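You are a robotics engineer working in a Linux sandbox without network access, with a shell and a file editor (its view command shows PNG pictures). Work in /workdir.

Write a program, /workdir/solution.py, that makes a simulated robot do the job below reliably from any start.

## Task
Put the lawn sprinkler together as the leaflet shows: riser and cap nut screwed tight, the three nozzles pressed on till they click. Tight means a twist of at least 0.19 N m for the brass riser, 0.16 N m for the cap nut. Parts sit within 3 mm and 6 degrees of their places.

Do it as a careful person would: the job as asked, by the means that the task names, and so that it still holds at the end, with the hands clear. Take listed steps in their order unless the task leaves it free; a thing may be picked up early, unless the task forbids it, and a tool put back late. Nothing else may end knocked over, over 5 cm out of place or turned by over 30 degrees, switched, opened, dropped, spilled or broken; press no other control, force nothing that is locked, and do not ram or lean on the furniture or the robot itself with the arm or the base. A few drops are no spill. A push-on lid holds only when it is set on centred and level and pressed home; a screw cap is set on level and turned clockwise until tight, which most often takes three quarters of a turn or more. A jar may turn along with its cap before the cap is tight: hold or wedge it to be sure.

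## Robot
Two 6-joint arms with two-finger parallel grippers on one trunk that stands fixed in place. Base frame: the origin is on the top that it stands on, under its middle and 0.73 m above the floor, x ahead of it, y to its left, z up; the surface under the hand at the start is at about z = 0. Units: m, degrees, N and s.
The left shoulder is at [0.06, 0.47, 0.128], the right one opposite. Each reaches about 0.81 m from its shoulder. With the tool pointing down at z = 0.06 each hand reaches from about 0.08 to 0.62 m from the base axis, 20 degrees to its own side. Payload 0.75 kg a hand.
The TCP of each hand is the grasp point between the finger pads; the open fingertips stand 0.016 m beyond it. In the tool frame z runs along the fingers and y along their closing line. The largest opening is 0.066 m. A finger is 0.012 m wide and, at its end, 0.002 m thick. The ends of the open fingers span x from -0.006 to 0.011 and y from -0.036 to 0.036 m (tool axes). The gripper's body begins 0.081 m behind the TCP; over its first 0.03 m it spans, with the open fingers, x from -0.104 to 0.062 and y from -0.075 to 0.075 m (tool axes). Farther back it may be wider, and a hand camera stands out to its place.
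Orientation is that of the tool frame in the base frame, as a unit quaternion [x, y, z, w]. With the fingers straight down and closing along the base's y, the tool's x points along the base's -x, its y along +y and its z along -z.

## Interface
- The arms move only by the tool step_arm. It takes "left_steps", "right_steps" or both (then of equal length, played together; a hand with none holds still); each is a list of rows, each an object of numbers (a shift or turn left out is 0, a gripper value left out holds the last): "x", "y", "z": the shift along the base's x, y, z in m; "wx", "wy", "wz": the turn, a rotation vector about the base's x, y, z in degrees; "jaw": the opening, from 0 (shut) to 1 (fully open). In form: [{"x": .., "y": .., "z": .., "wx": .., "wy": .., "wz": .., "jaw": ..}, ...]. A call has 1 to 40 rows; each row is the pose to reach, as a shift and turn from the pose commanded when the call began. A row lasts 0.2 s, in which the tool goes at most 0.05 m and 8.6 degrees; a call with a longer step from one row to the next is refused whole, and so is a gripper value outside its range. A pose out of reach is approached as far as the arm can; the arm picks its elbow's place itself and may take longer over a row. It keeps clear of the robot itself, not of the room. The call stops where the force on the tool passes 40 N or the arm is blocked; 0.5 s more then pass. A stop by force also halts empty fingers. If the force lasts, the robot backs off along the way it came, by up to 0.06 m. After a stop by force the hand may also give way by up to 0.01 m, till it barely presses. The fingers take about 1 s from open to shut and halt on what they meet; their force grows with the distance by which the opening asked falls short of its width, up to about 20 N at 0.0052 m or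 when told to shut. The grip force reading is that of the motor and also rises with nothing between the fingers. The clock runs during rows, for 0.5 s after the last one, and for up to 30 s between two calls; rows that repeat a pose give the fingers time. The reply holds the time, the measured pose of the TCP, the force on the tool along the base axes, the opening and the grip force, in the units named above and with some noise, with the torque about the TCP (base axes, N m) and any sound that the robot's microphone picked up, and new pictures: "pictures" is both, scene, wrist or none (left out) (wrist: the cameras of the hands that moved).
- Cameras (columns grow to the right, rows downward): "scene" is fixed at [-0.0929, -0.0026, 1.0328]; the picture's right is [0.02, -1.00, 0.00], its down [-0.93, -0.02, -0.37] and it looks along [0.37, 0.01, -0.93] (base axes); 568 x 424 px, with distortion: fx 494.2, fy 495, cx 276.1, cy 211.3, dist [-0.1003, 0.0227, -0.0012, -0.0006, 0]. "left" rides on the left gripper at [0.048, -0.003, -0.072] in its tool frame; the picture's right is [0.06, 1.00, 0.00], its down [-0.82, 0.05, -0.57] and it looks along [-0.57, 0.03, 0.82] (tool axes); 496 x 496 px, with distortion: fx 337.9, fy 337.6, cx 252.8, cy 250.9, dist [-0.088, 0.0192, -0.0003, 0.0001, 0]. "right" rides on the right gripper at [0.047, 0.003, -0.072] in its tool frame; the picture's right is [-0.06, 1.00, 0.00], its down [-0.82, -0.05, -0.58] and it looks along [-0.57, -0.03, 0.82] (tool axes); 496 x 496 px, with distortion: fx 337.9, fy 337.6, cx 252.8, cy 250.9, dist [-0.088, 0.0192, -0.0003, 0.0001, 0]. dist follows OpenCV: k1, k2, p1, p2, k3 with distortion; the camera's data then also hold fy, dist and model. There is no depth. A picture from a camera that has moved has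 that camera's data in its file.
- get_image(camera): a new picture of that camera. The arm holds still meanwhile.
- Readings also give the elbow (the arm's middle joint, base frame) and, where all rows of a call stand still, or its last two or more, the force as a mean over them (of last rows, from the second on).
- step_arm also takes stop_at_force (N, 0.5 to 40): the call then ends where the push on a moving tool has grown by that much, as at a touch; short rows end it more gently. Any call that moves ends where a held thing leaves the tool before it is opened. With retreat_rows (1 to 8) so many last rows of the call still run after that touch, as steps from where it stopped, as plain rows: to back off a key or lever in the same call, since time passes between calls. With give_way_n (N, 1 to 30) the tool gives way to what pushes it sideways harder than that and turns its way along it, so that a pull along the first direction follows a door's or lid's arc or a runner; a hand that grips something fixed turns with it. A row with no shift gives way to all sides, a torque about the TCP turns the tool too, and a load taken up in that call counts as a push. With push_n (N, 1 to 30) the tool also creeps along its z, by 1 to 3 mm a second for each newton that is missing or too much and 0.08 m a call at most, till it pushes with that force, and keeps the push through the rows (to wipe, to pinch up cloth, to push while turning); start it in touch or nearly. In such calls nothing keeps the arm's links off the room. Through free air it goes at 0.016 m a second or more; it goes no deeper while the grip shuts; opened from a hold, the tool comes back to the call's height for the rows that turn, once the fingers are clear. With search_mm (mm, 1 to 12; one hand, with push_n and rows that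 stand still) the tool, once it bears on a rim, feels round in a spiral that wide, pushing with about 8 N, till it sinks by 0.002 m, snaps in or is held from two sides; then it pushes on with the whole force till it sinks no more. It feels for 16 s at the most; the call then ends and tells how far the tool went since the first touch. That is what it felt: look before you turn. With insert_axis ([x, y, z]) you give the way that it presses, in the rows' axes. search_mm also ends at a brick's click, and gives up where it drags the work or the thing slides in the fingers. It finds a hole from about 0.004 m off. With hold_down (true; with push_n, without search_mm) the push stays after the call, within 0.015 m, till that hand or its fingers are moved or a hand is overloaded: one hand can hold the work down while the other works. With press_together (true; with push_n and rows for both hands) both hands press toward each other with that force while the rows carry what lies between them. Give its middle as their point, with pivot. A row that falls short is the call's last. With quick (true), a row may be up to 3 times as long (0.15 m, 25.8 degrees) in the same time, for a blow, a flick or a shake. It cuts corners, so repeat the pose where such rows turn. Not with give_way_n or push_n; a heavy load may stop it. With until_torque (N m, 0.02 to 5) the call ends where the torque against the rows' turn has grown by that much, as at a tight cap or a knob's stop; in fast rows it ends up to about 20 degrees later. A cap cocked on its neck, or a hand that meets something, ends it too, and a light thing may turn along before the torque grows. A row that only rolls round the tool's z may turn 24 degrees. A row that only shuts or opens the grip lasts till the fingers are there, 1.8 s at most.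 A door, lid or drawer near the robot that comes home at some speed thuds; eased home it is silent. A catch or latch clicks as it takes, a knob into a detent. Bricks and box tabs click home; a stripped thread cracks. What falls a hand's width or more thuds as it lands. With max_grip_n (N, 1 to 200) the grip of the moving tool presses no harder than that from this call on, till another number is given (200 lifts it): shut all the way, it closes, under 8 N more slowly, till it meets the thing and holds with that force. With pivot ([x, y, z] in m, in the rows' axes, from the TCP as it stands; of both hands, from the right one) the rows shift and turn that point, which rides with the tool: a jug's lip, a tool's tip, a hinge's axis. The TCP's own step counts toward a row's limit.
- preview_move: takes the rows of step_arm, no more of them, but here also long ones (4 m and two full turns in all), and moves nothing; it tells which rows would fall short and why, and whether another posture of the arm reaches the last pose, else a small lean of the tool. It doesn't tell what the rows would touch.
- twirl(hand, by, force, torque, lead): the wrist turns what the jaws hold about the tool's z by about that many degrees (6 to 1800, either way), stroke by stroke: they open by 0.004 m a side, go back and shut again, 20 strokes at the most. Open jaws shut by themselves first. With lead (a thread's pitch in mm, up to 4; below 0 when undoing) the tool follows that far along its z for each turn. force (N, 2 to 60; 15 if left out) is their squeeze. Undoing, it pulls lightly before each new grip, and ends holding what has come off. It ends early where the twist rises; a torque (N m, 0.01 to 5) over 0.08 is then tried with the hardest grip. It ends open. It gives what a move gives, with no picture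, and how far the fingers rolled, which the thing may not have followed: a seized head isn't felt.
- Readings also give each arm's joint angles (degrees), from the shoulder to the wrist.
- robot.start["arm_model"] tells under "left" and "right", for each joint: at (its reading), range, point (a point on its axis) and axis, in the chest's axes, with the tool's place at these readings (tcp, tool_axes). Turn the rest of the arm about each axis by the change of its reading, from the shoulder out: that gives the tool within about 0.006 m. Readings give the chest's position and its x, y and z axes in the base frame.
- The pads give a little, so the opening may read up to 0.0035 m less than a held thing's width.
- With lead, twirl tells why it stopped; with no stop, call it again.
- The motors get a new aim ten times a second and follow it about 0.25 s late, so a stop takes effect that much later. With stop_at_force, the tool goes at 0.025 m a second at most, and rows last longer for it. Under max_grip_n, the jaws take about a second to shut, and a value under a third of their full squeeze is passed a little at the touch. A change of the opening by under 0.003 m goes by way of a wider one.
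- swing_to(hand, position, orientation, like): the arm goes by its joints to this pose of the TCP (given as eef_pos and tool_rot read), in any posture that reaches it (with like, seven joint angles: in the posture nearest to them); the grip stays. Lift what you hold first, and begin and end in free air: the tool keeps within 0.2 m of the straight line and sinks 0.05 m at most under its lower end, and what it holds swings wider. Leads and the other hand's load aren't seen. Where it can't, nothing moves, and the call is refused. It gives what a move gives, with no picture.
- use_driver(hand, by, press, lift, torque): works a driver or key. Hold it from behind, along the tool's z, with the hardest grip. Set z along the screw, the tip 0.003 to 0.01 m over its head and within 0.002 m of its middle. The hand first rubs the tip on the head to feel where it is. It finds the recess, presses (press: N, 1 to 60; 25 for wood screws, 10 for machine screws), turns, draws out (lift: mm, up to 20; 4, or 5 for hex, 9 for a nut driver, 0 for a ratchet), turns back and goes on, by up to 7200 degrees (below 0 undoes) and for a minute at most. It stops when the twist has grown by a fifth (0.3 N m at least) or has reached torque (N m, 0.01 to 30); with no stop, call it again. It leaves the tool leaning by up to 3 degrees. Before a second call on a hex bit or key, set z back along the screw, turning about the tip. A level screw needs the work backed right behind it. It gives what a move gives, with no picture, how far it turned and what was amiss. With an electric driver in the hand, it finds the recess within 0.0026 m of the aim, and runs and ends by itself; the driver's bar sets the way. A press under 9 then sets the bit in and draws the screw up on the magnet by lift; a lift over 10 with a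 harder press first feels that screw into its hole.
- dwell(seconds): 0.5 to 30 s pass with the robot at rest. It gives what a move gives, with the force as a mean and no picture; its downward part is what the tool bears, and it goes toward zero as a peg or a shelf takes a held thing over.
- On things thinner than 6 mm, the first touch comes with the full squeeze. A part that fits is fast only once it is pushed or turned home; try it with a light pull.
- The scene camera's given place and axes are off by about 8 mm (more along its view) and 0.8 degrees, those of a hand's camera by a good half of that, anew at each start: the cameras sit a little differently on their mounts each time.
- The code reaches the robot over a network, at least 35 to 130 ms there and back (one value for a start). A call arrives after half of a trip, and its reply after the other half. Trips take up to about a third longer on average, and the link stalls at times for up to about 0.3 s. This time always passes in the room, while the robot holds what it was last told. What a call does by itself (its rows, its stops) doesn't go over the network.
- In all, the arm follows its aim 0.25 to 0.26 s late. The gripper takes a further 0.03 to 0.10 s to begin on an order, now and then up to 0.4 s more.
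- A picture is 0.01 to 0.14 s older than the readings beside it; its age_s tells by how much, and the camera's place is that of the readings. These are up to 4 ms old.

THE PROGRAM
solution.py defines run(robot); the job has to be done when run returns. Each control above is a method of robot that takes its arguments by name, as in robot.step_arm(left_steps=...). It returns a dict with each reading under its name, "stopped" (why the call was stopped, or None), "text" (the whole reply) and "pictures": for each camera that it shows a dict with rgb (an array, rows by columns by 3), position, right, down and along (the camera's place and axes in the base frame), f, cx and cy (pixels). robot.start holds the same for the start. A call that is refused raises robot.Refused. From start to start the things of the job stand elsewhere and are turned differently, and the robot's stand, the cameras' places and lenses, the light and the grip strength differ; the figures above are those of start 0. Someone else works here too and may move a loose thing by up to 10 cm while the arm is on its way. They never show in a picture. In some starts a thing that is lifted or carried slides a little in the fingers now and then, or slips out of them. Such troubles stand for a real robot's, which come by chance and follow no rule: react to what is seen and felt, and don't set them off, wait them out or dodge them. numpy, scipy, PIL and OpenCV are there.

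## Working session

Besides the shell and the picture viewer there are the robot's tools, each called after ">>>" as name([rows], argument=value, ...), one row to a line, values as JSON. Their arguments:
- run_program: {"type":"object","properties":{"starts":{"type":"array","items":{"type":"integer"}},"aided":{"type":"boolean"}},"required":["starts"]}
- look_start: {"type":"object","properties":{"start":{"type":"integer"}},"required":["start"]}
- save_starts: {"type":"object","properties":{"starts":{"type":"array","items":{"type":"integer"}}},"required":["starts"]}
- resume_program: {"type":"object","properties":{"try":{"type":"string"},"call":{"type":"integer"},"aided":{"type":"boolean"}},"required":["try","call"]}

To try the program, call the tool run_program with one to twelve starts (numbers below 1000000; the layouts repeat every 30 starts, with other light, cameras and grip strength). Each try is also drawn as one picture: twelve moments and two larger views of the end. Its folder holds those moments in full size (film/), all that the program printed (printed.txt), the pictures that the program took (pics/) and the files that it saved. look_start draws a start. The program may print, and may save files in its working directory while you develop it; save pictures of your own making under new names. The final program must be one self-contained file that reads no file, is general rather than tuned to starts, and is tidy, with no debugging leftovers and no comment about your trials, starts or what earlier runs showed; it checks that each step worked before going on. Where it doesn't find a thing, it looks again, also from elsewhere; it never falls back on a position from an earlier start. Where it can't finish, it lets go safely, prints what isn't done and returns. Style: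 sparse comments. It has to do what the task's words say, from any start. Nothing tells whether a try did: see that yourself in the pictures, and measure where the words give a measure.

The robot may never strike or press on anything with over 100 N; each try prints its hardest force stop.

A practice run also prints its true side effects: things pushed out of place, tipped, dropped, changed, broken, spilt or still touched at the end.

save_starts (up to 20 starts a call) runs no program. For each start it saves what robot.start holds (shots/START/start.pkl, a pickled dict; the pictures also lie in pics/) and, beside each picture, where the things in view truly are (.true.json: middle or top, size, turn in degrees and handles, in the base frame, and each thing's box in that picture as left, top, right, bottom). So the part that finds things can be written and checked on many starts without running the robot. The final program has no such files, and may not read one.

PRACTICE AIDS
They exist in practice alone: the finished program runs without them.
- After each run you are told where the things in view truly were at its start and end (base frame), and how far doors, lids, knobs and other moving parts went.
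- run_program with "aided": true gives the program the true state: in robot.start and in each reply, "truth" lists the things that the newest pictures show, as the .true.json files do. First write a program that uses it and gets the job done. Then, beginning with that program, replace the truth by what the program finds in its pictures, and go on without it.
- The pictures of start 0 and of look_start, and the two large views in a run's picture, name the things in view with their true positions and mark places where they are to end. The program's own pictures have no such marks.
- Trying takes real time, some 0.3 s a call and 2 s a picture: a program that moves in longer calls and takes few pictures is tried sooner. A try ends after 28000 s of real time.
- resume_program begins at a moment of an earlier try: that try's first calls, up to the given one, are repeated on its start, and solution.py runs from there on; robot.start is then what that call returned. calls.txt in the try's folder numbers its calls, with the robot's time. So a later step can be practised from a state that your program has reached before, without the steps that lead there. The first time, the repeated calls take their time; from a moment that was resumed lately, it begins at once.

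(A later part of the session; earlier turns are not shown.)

>>> run_program(starts=[307,316,330], aided=true)

```text
start 307: the program ran to its end; ended at 848 s after 638 calls; force stops 0; side effects: none; picture: runs/023_start307/film.png
truly, at the start (base frame, m): grit screen middle [0.209, -0.272, 0.014], turned 144.0 degrees; bearing bush middle [0.246, -0.08, 0.018], turned -175.0 degrees; three-arm rotor middle [0.341, 0.236, 0.024], turned 4.0 degrees; brass riser middle [0.35, -0.336, 0.052], turned -170.0 degrees; cap nut middle [0.283, -0.185, 0.023], turned 24.0 degrees; arm nozzle middle [0.42, -0.292, 0.024], turned -79.0 degrees; arm nozzle middle [0.24, -0.121, 0.024], turned -56.0 degrees; arm nozzle middle [0.353, -0.443, 0.012], turned -39.0 degrees; sprinkler foot middle [0.384, -0.07, 0.034], turned -90.0 degrees; grey work board middle [0.365, -0.07, 0.006], turned -90.0 degrees; leaflet middle [0.629, -0.053, 0.133], turned -90.0 degrees; washing basket middle [0.325, -0.63, 0.043], turned -90.0 degrees; blue t-shirt middle [0.334, -0.652, 0.048], its own corners (two of the hem, then the upper outer ends) [[0.427, -0.644, 0.008], [0.323, -0.671, 0.006], [0.414, -0.523, 0.016], [0.403, -0.712, 0.005]], the middle of its top edge [0.223, -0.62, 0.009], 12% lying open
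truly, at the end (base frame, m): bearing bush middle [0.365, -0.07, 0.08], turned -178.0 degrees; three-arm rotor middle [0.37, -0.056, 0.098], turned 19.0 degrees; brass riser middle [0.365, -0.07, 0.083], turned -141.0 degrees; cap nut middle [0.365, -0.07, 0.123], turned 12.0 degrees; arm nozzle middle [0.327, -0.14, 0.111], turned -63.0 degrees; arm nozzle middle [0.325, -0.002, 0.111], turned -155.0 degrees; arm nozzle middle [0.445, -0.068, 0.111], turned 95.0 degrees; blue t-shirt middle [0.334, -0.652, 0.048], its own corners (two of the hem, then the upper outer ends) [[0.427, -0.644, 0.008], [0.323, -0.671, 0.006], [0.414, -0.523, 0.016], [0.403, -0.712, 0.005]], the middle of its top edge [0.223, -0.62, 0.009], 12% lying open; washing basket middle [0.325, -0.63, 0.043], turned -90.0 degrees; grease tin middle [0.67, -0.49, 0.031], turned -90.0 degrees; hand cleaner tin middle [0.66, -0.61, 0.05], turned -90.0 degrees
The sprinkler is assembled.
calls 639 real 796 cpu 25

start 316: the program ran to its end; ended at 857 s after 591 calls; force stops 0; side effects: none; picture: runs/023_start316/film.png
truly, at the start (base frame, m): grit screen middle [0.305, -0.239, 0.026], turned 127.0 degrees; bearing bush middle [0.35, -0.449, 0.006], turned -6.0 degrees; three-arm rotor middle [0.365, 0.188, 0.024], turned 152.0 degrees; brass riser middle [0.534, -0.352, 0.04], turned -152.0 degrees; cap nut middle [0.384, -0.21, 0.023], turned 162.0 degrees; arm nozzle middle [0.408, -0.409, 0.024], turned 0.0 degrees; arm nozzle middle [0.445, -0.335, 0.024], turned 110.0 degrees; arm nozzle middle [0.252, -0.167, 0.024], turned -62.0 degrees; sprinkler foot middle [0.384, -0.07, 0.034], turned -90.0 degrees; grey work board middle [0.365, -0.07, 0.006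], turned -90.0 degrees; leaflet middle [0.619, -0.07, 0.133], turned -91.0 degrees; grease tin middle [0.67, -0.49, 0.031], turned -90.0 degrees; washing basket middle [0.325, -0.63, 0.043], turned -90.0 degrees; blue t-shirt middle [0.333, -0.653, 0.048], its own corners (two of the hem, then the upper outer ends) [[0.427, -0.644, 0.008], [0.323, -0.672, 0.006], [0.414, -0.524, 0.016], [0.402, -0.712, 0.005]], the middle of its top edge [0.223, -0.62, 0.009], 12% lying open; hand cleaner tin middle [0.66, -0.61, 0.05], turned -90.0 degrees
truly, at the end (base frame, m): bearing bush middle [0.365, -0.07, 0.08], turned 125.0 degrees; three-arm rotor middle [0.35, -0.074, 0.098], turned 138.0 degrees; brass riser middle [0.365, -0.07, 0.083], turned -117.0 degrees; cap nut middle [0.365, -0.07, 0.123], turned -175.0 degrees; arm nozzle middle [0.445, -0.07, 0.111], turned 44.0 degrees; arm nozzle middle [0.325, -0.002, 0.111], turned 142.0 degrees; arm nozzle middle [0.325, -0.139, 0.111], turned -64.0 degrees; blue t-shirt middle [0.333, -0.653, 0.048], its own corners (two of the hem, then the upper outer ends) [[0.427, -0.644, 0.008], [0.323, -0.672, 0.006], [0.414, -0.524, 0.016], [0.402, -0.712, 0.005]], the middle of its top edge [0.223, -0.62, 0.009], 12% lying open; washing basket middle [0.325, -0.63, 0.043], turned -90.0 degrees; grease tin middle [0.67, -0.49, 0.031], turned -90.0 degrees; hand cleaner tin middle [0.66, -0.61, 0.05], turned -90.0 degrees
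Setback with the grit screen: the grit screen is not where it was
The sprinkler is assembled.
calls 592 real 796 cpu 26

start 330: the program ran to its end; ended at 1191 s after 805 calls; force stops 0; side effects: none; picture: runs/023_start330/film.png
truly, at the start (base frame, m): grit screen middle [0.236, -0.08, 0.026], turned 121.0 degrees; bearing bush middle [0.352, -0.125, 0.018], turned 152.0 degrees; three-arm rotor middle [0.32, 0.347, 0.024], turned 44.0 degrees; brass riser middle [0.203, -0.244, 0.046], turned -98.0 degrees; cap nut middle [0.457, -0.284, 0.023], turned 177.0 degrees; arm nozzle middle [0.365, -0.244, 0.024], turned 70.0 degrees; arm nozzle middle [0.409, -0.347, 0.012], turned -146.0 degrees; arm nozzle middle [0.249, -0.147, 0.024], turned -169.0 degrees; sprinkler foot middle [0.384, 0.03, 0.034], turned -90.0 degrees; grey work board middle [0.365, 0.03, 0.006], turned -90.0 degrees; leaflet middle [0.621, 0.044, 0.133], turned -91.0 degrees; washing basket middle [0.325, -0.53, 0.043], turned -90.0 degrees; blue t-shirt middle [0.333, -0.553, 0.048], its own corners (two of the hem, then the upper outer ends) [[0.427, -0.544, 0.008], [0.323, -0.572, 0.006], [0.414, -0.424, 0.016], [0.402, -0.612, 0.005]], the middle of its top edge [0.223, -0.52, 0.009], 12% lying open; grease tin middle [0.67, -0.39, 0.031], turned -90.0 degrees
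truly, at the end (base frame, m): bearing bush middle [0.363, 0.032, 0.08], turned 167.0 degrees; three-arm rotor middle [0.366, 0.047, 0.098], turned 18.0 degrees; brass riser middle [0.362, 0.032, 0.083], turned -116.0 degrees; cap nut middle [0.362, 0.032, 0.123], turned -146.0 degrees; arm nozzle middle [0.322, -0.036, 0.111], turned 95.0 degrees; arm nozzle middle [0.322, 0.102, 0.111], turned 41.0 degrees; arm nozzle middle [0.441, 0.033, 0.111], turned -132.0 degrees; blue t-shirt middle [0.333, -0.553, 0.048], its own corners (two of the hem, then the upper outer ends) [[0.427, -0.544, 0.008], [0.323, -0.572, 0.006], [0.414, -0.424, 0.016], [0.402, -0.612, 0.005]], the middle of its top edge [0.223, -0.52, 0.009], 12% lying open; washing basket middle [0.325, -0.53, 0.043], turned -90.0 degrees; hand cleaner tin middle [0.66, -0.51, 0.05], turned -90.0 degrees; grinding paste tin middle [0.63, -0.62, 0.024], turned -90.0 degrees
Setback with the cap nut: the cap nut is not seen on its place
Setback with the cap nut: the cap nut is not on its thread
Setback with the cap nut: row 30 steps farther than a row can; nothing moved
The sprinkler is assembled.
calls 805 real 987 cpu 41
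```

View /workdir/runs/023_start330/film.png

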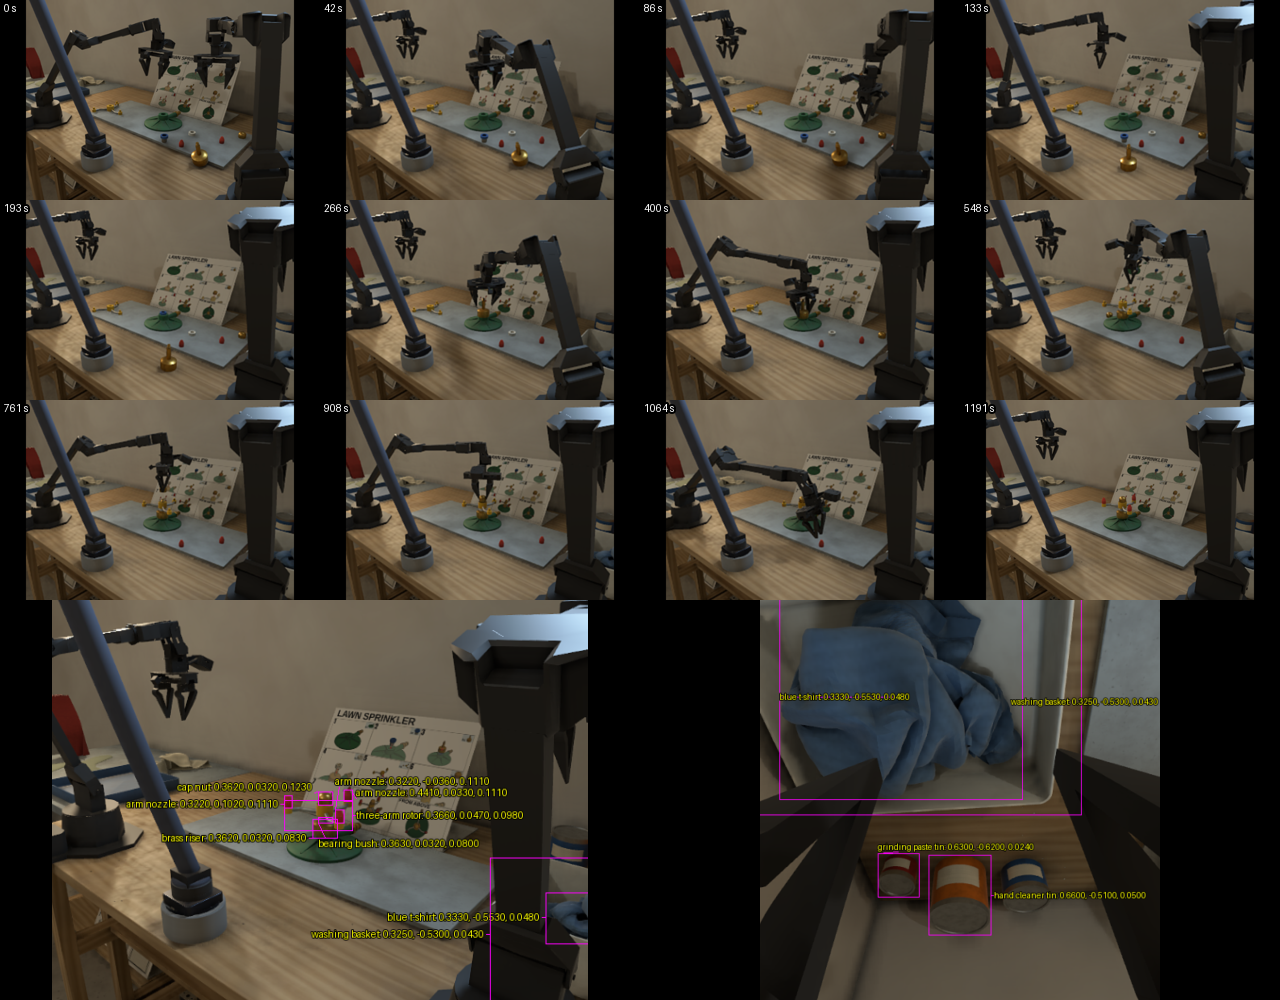

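```bash
cd /workdir; cat runs/023_start330/printed.txt | head; grep -v "step left\| cal " runs/023_start330/out.txt | sed 's/moved \[[^]]*\]//' | cut -c1-170 | sed -n 1,215p
```

```text
Setback with the cap nut: the cap nut is not seen on its place
Setback with the cap nut: the cap nut is not on its thread
Setback with the cap nut: row 30 steps farther than a row can; nothing moved
The sprinkler is assembled.
calls 805 real 987 cpu 41
[13 25s] calibrated [360.83  34.25  12.  ] 1.0059 [-0.   -0.07  0.29  1.63  1.89 -2.    3.03 -0.34 -8.29  0.05 -0.01 -0.04  0.    0.    1.34]
[22 46s] calibrated [358.38  32.26  12.  ] 1.4786 [ 2.23  0.12  0.49 -4.06 -1.21 -5.78  3.16 -0.89 -4.02  0.11 -0.02 -0.08 -0.1   0.21  1.02]
[34 69s] examined grit screen share 1.74 pos [231.29 -79.75  11.72] tilt 0.0 moved  TRUE [0.236, -0.08] 0.012 t0 y121
[38 78s] examined bearing bush share 1.76 pos [ 347.45 -123.23   11.36] tilt 0.0 moved  TRUE [0.352, -0.125] 0.012 t0 y152
[42 86s] examined nozzle share 1.81 pos [ 362.75 -241.92   11.21] tilt 0.0 moved  TRUE [0.365, -0.244] 0.012 t0 y70
[46 95s] examined cap nut share 1.56 pos [ 456.37 -280.01    8.61] tilt 6.2 moved  TRUE [0.457, -0.284] 0.012 t0 y177
[50 105s] examined nozzle share 1.76 pos [ 245.25 -146.55   11.98] tilt 0.0 moved  TRUE [0.249, -0.147] 0.012 t0 y-169
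[54 114s] examined brass riser share 1.70 pos [ 128.09 -184.67    0.7 ] tilt 0.6 moved  TRUE [0.131, -0.182] 0.0 t0 y-84
[58 125s] examined nozzle share 1.69 pos [ 407.92 -344.15   -0.12] tilt 0.0 moved  TRUE [0.409, -0.347] 0.0 t0 y-146
[71 153s] examined rotor share 1.63 pos [314.42 333.16  11.99] tilt 0.0 moved  TRUE [0.32, 0.347] 0.012 t0 y44
[71 153s] plan grit screen 1.0135 direct left 10.0 squeeze 0.0
[73 159s] loose grit screen share 0.74 pos [230.16 -78.36  10.84] tilt 0.1  TRUE [0.236, -0.08] 0.012 t0 y121
[77 162s] at grasp [-0.38  0.52  0.6   0.21  0.11 -0.23]
[79 164s] gripped 0.0278 32.5
[81 166s] held grit screen share 0.70 pos [229.32 -77.17  40.36] tilt 2.2  TRUE [0.235, -0.08] 0.041 t0 y121
[83 169s] held grit screen share 0.77 pos [360.41  31.63  89.17] tilt 0.5  TRUE [0.367, 0.029] 0.089 t2 y137
[83 169s] foot foot share 0.87 pos [358.28  32.65  12.43] tilt 0.1  TRUE [0.384, 0.03] 0.012 t0 y-90
[87 173s] held grit screen share 0.72 pos [357.55  33.19  71.64] tilt 0.1  TRUE [0.364, 0.031] 0.071 t3 y137
[87 173s] foot foot share 0.83 pos [358.45  32.67  12.38] tilt 0.1  TRUE [0.384, 0.03] 0.012 t0 y-90
[101 185s] held grit screen share 0.75 pos [358.36  32.72  40.95] tilt 0.3  TRUE [0.365, 0.03] 0.04 t3 y137
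[101 185s] SEAT grit screen [-0.09  0.06  2.57] inside 7.0 tilt 0.329
[105 189s] foot foot share 0.81 pos [358.27  32.67  12.46] tilt 0.1  TRUE [0.384, 0.03] 0.012 t0 y-90
[105 189s] perch grit screen share 0.76 pos [358.04  32.85  38.62] tilt 0.0  TRUE [0.365, 0.03] 0.038 t0 y137
[105 189s] coloured 0.7878051
[105 189s] CHECKPOINT 1
[105 189s] plan brass riser 3.0414 direct right 10.0 squeeze 0.0
[108 198s] loose brass riser share 0.84 pos [ 127.08 -183.36    1.14] tilt 0.4  TRUE [0.131, -0.182] 0.0 t0 y-84
[112 201s] at grasp [ 0.48 -0.17  0.2  -0.   -0.02 -0.23]
[115 205s] gripped 0.0486 32.7
[117 207s] held brass riser share 0.79 pos [ 127.53 -183.43   30.38] tilt 0.7  TRUE [0.131, -0.182] 0.029 t0 y-84
[119 211s] held brass riser share 0.85 pos [356.26  30.62  85.07] tilt 1.0  TRUE [0.364, 0.029] 0.085 t0 y-106
[119 211s] foot foot share 0.88 pos [357.6   31.89  12.33] tilt 0.1  TRUE [0.384, 0.03] 0.012 t0 y-90
[122 214s] held brass riser share 0.81 pos [357.17  31.9   80.82] tilt 0.3  TRUE [0.364, 0.03] 0.08 t0 y-106
[122 214s] foot foot share 0.87 pos [357.58  31.82  12.38] tilt 0.1  TRUE [0.384, 0.03] 0.012 t0 y-90
[139 229s] held brass riser share 0.85 pos [356.71  32.96  55.95] tilt 0.8  TRUE [0.364, 0.031] 0.056 t0 y-106
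[139 229s] SEAT brass riser [-0.87  1.13 11.97] inside 8.9 tilt 0.7787
[141 231s] held brass riser share 0.85 pos [356.9   32.92  92.65] tilt 0.8  TRUE [0.364, 0.031] 0.092 t0 y-107
[141 231s] foot foot share 0.83 pos [357.82  31.82  12.27] tilt 0.1  TRUE [0.384, 0.03] 0.012 t0 y-90
[148 237s] held brass riser share 0.83 pos [357.41  31.84  79.07] tilt 0.2  TRUE [0.365, 0.03] 0.079 t0 y-107
[148 237s] foot foot share 0.85 pos [357.64  32.02  12.26] tilt 0.1  TRUE [0.384, 0.03] 0.012 t0 y-90
[158 246s] held brass riser share 0.82 pos [358.82  33.6   55.25] tilt 4.7  TRUE [0.368, 0.034] 0.053 t4 y-107
[158 246s] SEAT brass riser [ 1.18  1.58 11.38] inside 8.9 tilt 4.6571
[160 248s] held brass riser share 0.79 pos [360.25  34.52  96.21] tilt 4.3  TRUE [0.369, 0.035] 0.094 t4 y-107
[160 248s] foot foot share 0.81 pos [357.78  31.75  12.41] tilt 0.1  TRUE [0.384, 0.03] 0.012 t0 y-90
[165 253s] held brass riser share 0.83 pos [356.35  30.23  79.86] tilt 0.1  TRUE [0.364, 0.028] 0.08 t1 y-107
[165 253s] foot foot share 0.79 pos [357.37  32.13  12.15] tilt 0.1  TRUE [0.384, 0.03] 0.012 t0 y-90
[175 262s] held brass riser share 0.85 pos [356.94  31.97  48.77] tilt 0.7  TRUE [0.365, 0.03] 0.049 t0 y-106
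[175 262s] SEAT brass riser [-0.05  0.43  5.02] inside 8.9 tilt 0.6653
[179 266s] foot foot share 0.87 pos [357.26  31.71  12.37] tilt 0.0  TRUE [0.384, 0.03] 0.012 t0 y-90
[179 266s] perch brass riser share 0.87 pos [357.04  31.08  48.93] tilt 0.3  TRUE [0.364, 0.029] 0.049 t0 y-106
[179 266s] coloured 0.8547355
[182 276s] foot foot share 0.91 pos [358.05  31.66  12.38] tilt 0.0  TRUE [0.384, 0.03] 0.012 t0 y-90
[182 276s] perch brass riser share 0.93 pos [357.77  31.01  49.21] tilt 0.2  TRUE [0.364, 0.029] 0.049 t0 y-106
[182 276s] coloured 0.90042686
[193 298s] foot foot share 0.93 pos [358.41  31.8   12.83] tilt 0.0  TRUE [0.384, 0.03] 0.012 t0 y-90
[193 298s] perch brass riser share 0.87 pos [358.64  31.6   48.16] tilt 0.2  TRUE [0.365, 0.03] 0.048 t0 y-18
[193 298s] coloured 0.8725707
[206 323s] foot foot share 0.93 pos [358.78  31.6   12.81] tilt 0.0  TRUE [0.384, 0.029] 0.012 t0 y-90
[206 323s] perch brass riser share 0.88 pos [358.94  31.39  46.81] tilt 0.2  TRUE [0.365, 0.029] 0.046 t0 y73
[206 323s] coloured 0.86995834
[216 351s] foot foot share 0.92 pos [358.17  32.38  13.  ] tilt 0.1  TRUE [0.383, 0.03] 0.012 t0 y-90
[216 351s] perch brass riser share 0.90 pos [358.38  32.2   45.67] tilt 0.3  TRUE [0.364, 0.03] 0.045 t0 y161
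[216 351s] coloured 0.87349427
[232 384s] foot foot share 0.95 pos [356.76  33.95  12.83] tilt 0.1  TRUE [0.382, 0.031] 0.012 t0 y-91
[232 384s] perch brass riser share 0.86 pos [356.93  33.75  44.16] tilt 0.2  TRUE [0.363, 0.032] 0.044 t0 y-109
[232 384s] coloured 0.86724734
[240 394s]    text: stopped in row 3 (left hand): the torque grew by the amount asked; the commanded pose is now the measured one
[243 397s] twist -0.2717 -132.5933 0.1086
[247 400s] twist 0.0349 -132.5913 1.6066
[251 404s] twist 0.291 -132.5305 3.0458
[255 407s] twist 0.3756 -131.9119 3.9272
[258 410s] foot foot share 0.93 pos [356.37  34.27  12.96] tilt 0.0  TRUE [0.382, 0.031] 0.012 t0 y-91
[258 410s] perch brass riser share 0.87 pos [356.31  33.78  44.07] tilt 0.1  TRUE [0.363, 0.032] 0.044 t0 y-116
[258 410s] coloured 0.87822425
[259 411s] CHECKPOINT 2
[259 411s] plan bearing bush 2.0244 direct right 20.0 squeeze 0.0
[263 421s] loose bearing bush share 0.58 pos [ 346.5  -122.35   11.62] tilt 0.1  TRUE [0.352, -0.125] 0.012 t0 y152
[267 425s] at grasp [-0.05 -0.51 -0.09 -0.05 -0.1   0.05]
[269 427s] gripped 0.0259 32.9
[271 429s] held bearing bush share 0.77 pos [ 346.84 -120.47   43.68] tilt 0.8  TRUE [0.351, -0.123] 0.044 t0 y152
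[273 433s] held bearing bush share 0.69 pos [353.17  35.94 146.55] tilt 0.4  TRUE [0.36, 0.033] 0.147 t0 y166
[273 433s] foot foot share 0.89 pos [355.84  33.66  11.9 ] tilt 0.0  TRUE [0.382, 0.031] 0.012 t0 y-91
[277 436s] held bearing bush share 0.68 pos [356.45  33.03 138.39] tilt 0.1  TRUE [0.363, 0.03] 0.139 t1 y167
[277 436s] foot foot share 0.88 pos [355.44  33.69  12.05] tilt 0.0  TRUE [0.382, 0.031] 0.012 t0 y-91
[297 453s] held bearing bush share 0.72 pos [355.96  34.86  72.57] tilt 1.6  TRUE [0.363, 0.032] 0.073 t1 y167
[297 453s] SEAT bearing bush [ 0.52  1.18 -1.08] inside 18.4 tilt 1.5854
[301 458s] foot foot share 0.90 pos [355.65  33.77  12.01] tilt 0.0  TRUE [0.382, 0.031] 0.012 t0 y-91
[301 458s] perch bearing bush share 0.67 pos [355.67  33.29  74.85] tilt 0.2  TRUE [0.363, 0.032] 0.074 t0 y167
[301 458s] coloured 0.43000063
[301 458s] CHECKPOINT 3
[301 458s] plan rotor 0.1288 direct left 0.0 squeeze 0.0
[304 465s] loose rotor share 0.77 pos [314.26 334.38  13.37] tilt 0.3  TRUE [0.32, 0.347] 0.012 t0 y44
[308 469s] at grasp [-0.14 -0.79  0.78 -0.14 -0.14 -0.22]
[310 471s] gripped 0.0342 32.7
[312 473s] held rotor share 0.47 pos [314.5  334.68  42.95] tilt 1.3  TRUE [0.32, 0.347] 0.041 t0 y43
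[314 479s] held rotor share 0.44 pos [350.44  33.55 148.89] tilt 5.4  TRUE [0.362, 0.044] 0.144 t2 y17
[314 479s] foot foot share 0.91 pos [355.95  34.38  12.21] tilt 0.0  TRUE [0.382, 0.031] 0.012 t0 y-91
[318 484s] held rotor share 0.46 pos [354.64  34.13 139.42] tilt 0.5  TRUE [0.366, 0.046] 0.133 t3 y18
[318 484s] foot foot share 0.88 pos [355.87  34.35  12.1 ] tilt 0.0  TRUE [0.382, 0.031] 0.012 t0 y-91
[332 498s] held rotor share 0.52 pos [356.48  34.65  86.17] tilt 1.6  TRUE [0.368, 0.045] 0.083 t1 y17
[332 498s] SEAT rotor [0.62 0.3  0.67] inside 11.6 tilt 1.6236
[336 502s] foot foot share 0.86 pos [356.1   34.29  12.46] tilt 0.0  TRUE [0.382, 0.031] 0.012 t0 y-91
[336 502s] perch rotor share 0.73 pos [356.13  34.7   87.65] tilt 0.6  TRUE [0.368, 0.046] 0.085 t0 y17
[336 502s] coloured 0.894658
[336 502s] CHECKPOINT 4
[336 502s] plan cap nut 2.0915 direct right 20.0 squeeze 0.0
[339 511s] loose cap nut share 0.87 pos [ 455.41 -278.84    9.14] tilt 1.4  TRUE [0.457, -0.284] 0.012 t0 y177
[342 514s] at grasp [-0.26 -0.65 -0.44  0.3  -0.14 -0.08]
[344 515s] gripped 0.0278 33.3
[346 518s] held cap nut share 0.70 pos [ 455.94 -278.95   39.66] tilt 0.8  TRUE [0.457, -0.284] 0.042 t0 y174
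[348 521s] held cap nut share 0.78 pos [351.85  35.66 149.04] tilt 1.0  TRUE [0.359, 0.034] 0.149 t1 y-157
[348 521s] foot foot share 0.74 pos [355.8   33.41  11.86] tilt 0.0  TRUE [0.382, 0.031] 0.012 t0 y-91
[352 525s] held cap nut share 0.72 pos [357.22  33.12 139.16] tilt 1.0  TRUE [0.364, 0.031] 0.139 t0 y-157
[352 525s] foot foot share 0.77 pos [355.7   33.68  12.04] tilt 0.0  TRUE [0.382, 0.031] 0.012 t0 y-91
[363 534s] held cap nut share 0.75 pos [355.62  33.3  120.79] tilt 0.8  TRUE [0.363, 0.032] 0.121 t0 y-157
[363 534s] SEAT cap nut [-0.08 -0.37  8.95] inside 12.2 tilt 0.816
[364 535s] pull 0.001 [4.9, 8.1, -4.4]
[367 538s]    text: heard: thud
[369 540s] foot foot share 0.72 pos [355.99  33.55  11.98] tilt 0.0  TRUE [0.382, 0.031] 0.012 t0 y-91
[369 540s] perch cap nut share 0.27 pos [356.46  33.57 124.69] tilt 0.1  TRUE [0.385, 0.128] 0.012 t0 y-146
[369 540s] coloured 0.50603336
[369 540s] SETBACK cap nut the cap nut is not seen on its place
[375 548s] foot foot share 0.82 pos [356.44  33.31  11.2 ] tilt 0.0  TRUE [0.382, 0.031] 0.012 t0 y-91
[375 548s] rotor rotor share 0.69 pos [356.87  33.51  84.43] tilt 0.1  TRUE [0.368, 0.046] 0.085 t0 y17
[375 548s] perch cap nut share 0.20 pos [356.5   33.49 123.43] tilt 0.1  TRUE [0.385, 0.128] 0.012 t0 y-146
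[375 548s] coloured 0.56817484
[398 590s] examined cap nut share 1.58 pos [377.86 129.61  11.28] tilt 0.0 moved  TRUE [0.385, 0.128] 0.012 t0 y-146
[398 590s] plan cap nut 2.3138 direct left 0.0 squeeze 0.0
[400 597s] loose cap nut share 0.70 pos [378.47 130.11  11.95] tilt 0.1  TRUE [0.385, 0.128] 0.012 t0 y-146
[406 602s] at grasp [ 0.13 -1.44  1.7  -0.16 -0.03  0.01]
[408 604s] gripped 0.0278 33.2
[410 606s] held cap nut share 0.73 pos [378.04 129.32  38.89] tilt 1.5  TRUE [0.385, 0.127] 0.038 t1 y-146
[412 610s] held cap nut share 0.90 pos [356.09  34.73 152.88] tilt 1.4  TRUE [0.363, 0.032] 0.152 t2 y-96
[412 610s] foot foot share 0.86 pos [356.09  34.09  12.04] tilt 0.0  TRUE [0.382, 0.031] 0.012 t0 y-91
[416 614s] held cap nut share 0.84 pos [356.15  34.51 138.25] tilt 0.6  TRUE [0.363, 0.032] 0.137 t0 y-96
[416 614s] foot foot share 0.87 pos [356.23  34.3   12.32] tilt 0.0  TRUE [0.382, 0.031] 0.012 t0 y-91
[428 624s] held cap nut share 0.90 pos [356.35  34.47 120.94] tilt 0.6  TRUE [0.363, 0.032] 0.121 t0 y-96
[428 624s] SEAT cap nut [0.12 0.17 8.82] inside 12.2 tilt 0.6426
[429 625s] pull 0.0009 [-15.3, 23.6, -26.1]
[432 628s]    text: heard: thud
[434 630s] foot foot share 0.81 pos [355.52  34.43  12.07] tilt 0.0  TRUE [0.382, 0.032] 0.012 t0 y-91
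[434 630s] perch cap nut share 0.44 pos [355.02  35.7  109.94] tilt 0.1  TRUE [0.382, -0.074] 0.012 t0 y-96
[434 630s] coloured 0.9358954
[436 636s] foot foot share 0.85 pos [355.96  33.86  12.22] tilt 0.0  TRUE [0.382, 0.032] 0.012 t0 y-91
[436 636s] perch cap nut share 0.27 pos [356.03  33.73 122.56] tilt 0.0  TRUE [0.382, -0.074] 0.012 t0 y-96
[436 636s] coloured 0.6803787
[436 636s] SETBACK cap nut the cap nut is not on its thread
[442 648s] foot foot share 0.84 pos [355.62  34.09  11.81] tilt 0.0  TRUE [0.382, 0.032] 0.012 t0 y-91
[442 648s] rotor rotor share 0.70 pos [356.18  33.72  85.42] tilt 0.1  TRUE [0.367, 0.046] 0.085 t0 y17
[442 648s] perch cap nut share 0.20 pos [355.47  34.23 114.8 ] tilt 0.0  TRUE [0.382, -0.074] 0.012 t0 y-96
[442 648s] coloured 0.78323346
[457 678s] examined cap nut share 1.55 pos [377.07 -72.54  11.28] tilt 0.0 moved  TRUE [0.382, -0.074] 0.012 t0 y-96
[457 678s] plan cap nut 6.3389 shift right 10.0 squeeze 0.0
[459 684s] loose cap nut share 0.71 pos [376.39 -71.95  10.49] tilt 0.1  TRUE [0.382, -0.074] 0.012 t0 y-96
[465 689s] at grasp [-0.87 -0.69  0.64 -0.15  0.39 -0.01]
[467 691s] gripped 0.0291 32.7
[469 693s] held cap nut share 0.69 pos [377.19 -72.11  40.87] tilt 1.9  TRUE [0.382, -0.074] 0.041 t0 y-96
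[469 693s] rest 0.8439 [ 0.17 -0.02  0.02] 5.0 3.565
[471 700s] held cap nut share 0.75 pos [167.6  -17.79  29.95] tilt 6.4  TRUE [0.175, -0.017] 0.03 t5 y-164
[482 716s] examined cap nut share 1.67 pos [171.67 -19.95  -0.23] tilt 0.0 moved  TRUE [0.178, -0.02] 0.0 t0 y-163
[482 716s] plan cap nut 0.0196 direct left 0.0 squeeze 0.0
[485 727s] loose cap nut share 0.62 pos [171.42 -17.23  -0.59] tilt 0.0  TRUE [0.178, -0.02] 0.0 t0 y-163
[489 731s] at grasp [-0.44 -0.44  0.31 -0.06  0.    0.21]
[491 733s] gripped 0.0291 32.6
[493 735s] held cap nut share 0.77 pos [171.46 -16.38  27.16] tilt 0.7  TRUE [0.178, -0.019] 0.028 t0 y-163
[495 738s] held cap nut share 0.82 pos [355.83  36.03 152.54] tilt 1.0  TRUE [0.363, 0.033] 0.152 t1 y-152
[495 738s] foot foot share 0.85 pos [355.76  34.37  12.21] tilt 0.0  TRUE [0.382, 0.032] 0.012 t0 y-91
[499 742s] held cap nut share 0.77 pos [355.15  34.7  139.63] tilt 0.3  TRUE [0.362, 0.032] 0.139 t0 y-152
[499 742s] foot foot share 0.86 pos [355.49  34.47  12.17] tilt 0.0  TRUE [0.382, 0.032] 0.012 t0 y-91
[515 756s] held cap nut share 0.93 pos [355.55  34.6  121.31] tilt 0.7  TRUE [0.363, 0.032] 0.121 t0 y-153
[515 756s] SEAT cap nut [0.06 0.12 9.33] inside 12.2 tilt 0.6543
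[516 757s] pull 0.0109 [3.5, -5.0, -4.4]
[519 760s] held cap nut share 0.75 pos [356.37  32.36 163.42] tilt 1.3  TRUE [0.363, 0.03] 0.163 t1 y-153
[519 760s] foot foot share 0.85 pos [355.2   35.11  12.03] tilt 0.0  TRUE [0.381, 0.032] 0.012 t0 y-92
[522 762s] held cap nut share 0.88 pos [354.17  35.48 139.41] tilt 0.1  TRUE [0.361, 0.033] 0.139 t1 y-153
[522 762s] foot foot share 0.88 pos [355.19  34.91  12.28] tilt 0.0  TRUE [0.381, 0.032] 0.012 t0 y-92
[540 778s] held cap nut share 0.86 pos [355.19  34.91 121.35] tilt 0.3  TRUE [0.362, 0.032] 0.121 t0 y-153
[540 778s] SEAT cap nut [-0.   -0.    9.26] inside 12.2 tilt 0.3338
[541 779s] pull 0.0028 [4.5, -3.8, -6.4]
[546 784s] foot foot share 0.83 pos [355.03  34.87  12.07] tilt 0.0  TRUE [0.381, 0.032] 0.012 t0 y-92
[546 784s] perch cap nut share 0.80 pos [354.94  34.88 121.5 ] tilt 0.1  TRUE [0.362, 0.032] 0.121 t0 y-153
[546 784s] coloured 0.96452147
[548 790s] foot foot share 0.86 pos [355.22  34.22  12.25] tilt 0.0  TRUE [0.381, 0.032] 0.012 t0 y-92
[548 790s] perch cap nut share 0.82 pos [355.12  33.1  122.22] tilt 0.4  TRUE [0.362, 0.032] 0.121 t0 y-153
[548 790s] coloured 0.96415645
[560 810s] foot foot share 0.91 pos [355.96  34.46  12.28] tilt 0.0  TRUE [0.381, 0.032] 0.012 t0 y-92
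[560 810s] perch cap nut share 0.93 pos [356.12  33.98 119.67] tilt 0.0  TRUE [0.362, 0.032] 0.12 t0 y-62
[560 810s] coloured 0.9562667
[572 836s] foot foot share 0.93 pos [355.92  34.47  12.44] tilt 0.0  TRUE [0.381, 0.032] 0.012 t0 y-92
[572 836s] perch cap nut share 0.85 pos [356.13  33.95 118.59] tilt 0.1  TRUE [0.362, 0.032] 0.118 t0 y29
[572 836s] coloured 0.9528806
[580 857s] foot foot share 0.95 pos [355.73  34.35  12.52] tilt 0.0  TRUE [0.381, 0.032] 0.012 t0 y-92
[580 857s] perch cap nut share 0.85 pos [356.05  33.96 117.58] tilt 0.2  TRUE [0.362, 0.032] 0.117 t0 y119
[580 857s] coloured 0.9613871
[595 873s] SETBACK cap nut row 30 steps farther than a row can; nothing moved
[601 884s] foot foot share 0.89 pos [354.89  34.66  11.67] tilt 0.0  TRUE [0.381, 0.032] 0.012 t0 y-92
[601 884s] rotor rotor share 0.57 pos [355.46  33.78  85.44] tilt 0.1  TRUE [0.367, 0.046] 0.085 t0 y16
[601 884s] perch cap nut share 0.89 pos [355.13  34.2  115.92] tilt 0.2  TRUE [0.362, 0.032] 0.117 t0 y119
[601 884s] coloured 0.9289562
[603 890s] foot foot share 0.84 pos [355.51  34.04  11.98] tilt 0.0  TRUE [0.381, 0.032] 0.012 t0 y-92
[603 890s] perch cap nut share 0.84 pos [355.42  33.09 118.28] tilt 0.2  TRUE [0.362, 0.032] 0.117 t0 y119
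[603 890s] coloured 0.96999407
[616 912s] foot foot share 0.94 pos [355.81  34.72  12.45] tilt 0.0  TRUE [0.381, 0.032] 0.012 t0 y-92
[616 912s] perch cap nut share 0.89 pos [356.19  34.26 116.56] tilt 0.3  TRUE [0.362, 0.032] 0.116 t0 y-152
[616 912s] coloured 0.95964646
[625 932s] foot foot share 0.93 pos [355.74  34.54  12.44] tilt 0.0  TRUE [0.381, 0.032] 0.012 t0 y-92
[625 932s] perch cap nut share 0.86 pos [356.04  34.1  115.31] tilt 0.2  TRUE [0.362, 0.032] 0.115 t0 y-61
[625 932s] coloured 0.9616702
[633 950s] foot foot share 0.92 pos [356.05  34.29  12.59] tilt 0.0  TRUE [0.381, 0.032] 0.012 t0 y-92
[633 950s] perch cap nut share 0.89 pos [356.13  33.99 114.17] tilt 0.1  TRUE [0.362, 0.032] 0.114 t0 y30
[633 950s] coloured 0.96028537
[641 969s] foot foot share 0.91 pos [355.85  34.67  12.52] tilt 0.0  TRUE [0.381, 0.032] 0.012 t0 y-92
[641 969s] perch cap nut share 0.90 pos [356.11  34.15 113.16] tilt 0.2  TRUE [0.362, 0.032] 0.113 t0 y121
[641 969s] coloured 0.963266
[646 990s]    text: stopped in row 6 (left hand): the torque grew by the amount asked; the commanded pose is now the measured one
```

```bash
cd /workdir && ls && wc -l src/* dev/* && cat dev/build.sh && cat dev/hooks.py
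```

```text
__pycache__
dev
exp1.py
exp2.py
exp3.py
exp4.py
pics
runs
shots
solution.py
src
start0
tools
view
   125 src/10_geometry.py
   102 src/20_shapes.py
   278 src/30_vision.py
   232 src/40_arm.py
   144 src/50_bench.py
   143 src/60_hands.py
   163 src/70_survey.py
   154 src/75_plan.py
   333 src/80_job.py
    89 dev/aided.py
     3 dev/build.sh
     9 dev/common.py
    23 dev/data.py
    38 dev/dims.py
    39 dev/exp10.py
    45 dev/exp11.py
     9 dev/exp12.py
    81 dev/exp5.py
    35 dev/exp6.py
    16 dev/exp7.py
    12 dev/exp8.py
    22 dev/exp9.py
    91 dev/hooks.py
    30 dev/mock.py
    30 dev/offline.py
    62 dev/plantest.py
  2308 total
#!/bin/bash
# usage: build.sh LIMIT [extra.py...]
cd /workdir; L=$1; shift; cat src/[1-8]*.py "$@" dev/hooks.py > solution.py; echo -e "\n\nLIMIT = $L" >> solution.py; python3 -m py_compile solution.py


# ================= dev only =================
import pickle, sys, os, time
np.set_printoptions(precision=2, suppress=True, linewidth=200)
LOG = []; OUT = open('out.txt', 'w'); NOTES = []; VIEWS = []


class Rec:
    def __init__(s, robot):
        s.r = robot; s.start = robot.start; s.Refused = robot.Refused; LOG.append(('start', None, robot.start)); s.truth = {}
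        s.keep(robot.start)
    def keep(s, rep):
        for name in {t['name'] for t in rep.get('truth') or []}:
            s.truth[name] = [t for t in rep['truth'] if t['name'] == name]
    def __getattr__(s, name):
        def f(**kw):
            rep = getattr(s.r, name)(**kw); LOG.append((name, kw, rep)); s.keep(rep)
            t = rep.get('text', '')
            extra = [l for l in t.split('\n') if l.startswith(('heard', 'stopped')) or (l and 'pictures' not in kw and not l.startswith(('time_s', 'left_', 'right_', 'chest', 'left joints', 'right joints', 'truth', 'taken')))]
            if extra: log('   text:', ' | '.join(extra)[:400])
            return rep
        return f


def log(*a):
    print(f'[{len(LOG) - 1} {LOG[-1][2].get("time_s", 0):.0f}s]', *[round(float(x), 4) if isinstance(x, float) else x for x in a], file=OUT, flush=True)


def _note(self, tag, view, part, T, share, guess=None):
    if T is None: return log(tag, part.name, 'NONE')
    d = difference(T, guess) * [1e3, 1e3, 1e3, 1, 1, 1] if guess is not None else ''
    tr = [t for t in LOG[-1][2].get('truth') or [] if t['name'] == TRUE.get(part)]
    tr = min(tr, key=lambda t: norm(t['centre'][:2] - T[:2, 3])) if tr and tag != 'cal' else None
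    log(tag, part.name, 'share %.2f' % share, 'pos', T[:3, 3] * 1e3, 'tilt %.1f' % tilt(T[:3, 2]), 'moved', d, f"TRUE {tr['centre'][:2]} {tr['foot_top_z'][0]} t{tr['tilt']} y{tr['yaw']:.0f}" if tr else '')
    VIEWS.append(dict(call=len(LOG) - 1, tag=tag, part=part.name, T=T, share=share, guess=guess, side=view.arm.side, errors=view.arm.errors, cast=view.arm.cast, hold=self.hold,
                      load=self.load and self.load.name, fitted=[(t.part.name, t.pose) for t in self.bench.fitted], loose=[(t.part.name, t.pose) for t in self.bench.loose]))
    sc = 3; im = np.clip((view.rgb[:, :, ::-1] / 255.) ** 0.7 * 255, 0, 255).astype(np.uint8)
    im = cv2.resize(im, None, fx=sc, fy=sc, interpolation=cv2.INTER_CUBIC)
    eye = apply(inv(T), view.eye); X, t, o = part.edges(eye, norm(eye) / 338 * 4); uv = view.pixels(apply(T, X))
    if not len(uv): return
    for q, k in zip(uv, o): cv2.circle(im, tuple(np.round(((q + .5) * sc - .5) * 16).astype(int)), 22, (0, 255, 0) if k else (255, 0, 255), -1, cv2.LINE_AA, 4)
    uv = np.clip(uv, 0, 495); c = (uv.min(0) + uv.max(0)) / 2; r = np.ptp(uv, axis=0).max() / 2 + 22
    im = cv2.resize(cv2.getRectSubPix(im, (int(r * 2 * sc),) * 2, tuple(c * sc)), (200, 200), interpolation=cv2.INTER_AREA)
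    cv2.putText(im, f'{len(LOG) - 1} {tag} {share:.2f}', (3, 13), 0, 0.45, (0, 255, 255), 1); NOTES.append((len(LOG) - 1, tag, im))


def _trace(self, goal, tip, way):
    e = self.miss(goal, tip); u = rot(z=-self.q[0]); left = -e[:3] @ way
    log('   step left %.1f' % (left * 1e3), 'side', (u @ (e[:3] + left * way))[:2] * 1e3, 'turn', u @ e[3:], 'F', self.reply[self.side + '_ft_force'])


Arm.trace = _trace
Arm.log = staticmethod(log)
Hands.note = _note
Hands.log = staticmethod(log)
PARTS = {p.name: p for p in (FOOT, SCREEN, RISER, BUSH, ROTOR, NUT, NOZZLE, CONNECTOR, SPIGOT)}
TRUE = {FOOT: 'sprinkler foot', SCREEN: 'grit screen', RISER: 'brass riser', BUSH: 'bearing bush', ROTOR: 'three-arm rotor', NUT: 'cap nut', NOZZLE: 'arm nozzle'}


def _checkpoint(job):
    log('CHECKPOINT', job.done)


Job.checkpoint = _checkpoint


def _finish():
    pickle.dump(LOG, open('log.pkl', 'wb')); pickle.dump((NOTES, VIEWS), open('notes.pkl', 'wb'))


_inner_run = run


def run(robot):
    import threading, signal, traceback
    def late(*a): raise KeyboardInterrupt('watchdog')
    try:
        signal.signal(signal.SIGALRM, late); signal.alarm(int(LIMIT))
    except Exception as e:
        print('no alarm', e)
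    def kill():
        threading.Event().wait(LIMIT + 45); sys.stdout.flush(); os._exit(3)
    threading.Thread(target=kill, daemon=True).start()
    t0 = time.time()
    try:
        _inner_run(Rec(robot))
    except BaseException:
        log(traceback.format_exc()); print(traceback.format_exc()[-700:])
    finally:
        print('calls', len(LOG), 'real %.0f' % (time.time() - t0), 'cpu %.0f' % time.process_time()); _finish()
```

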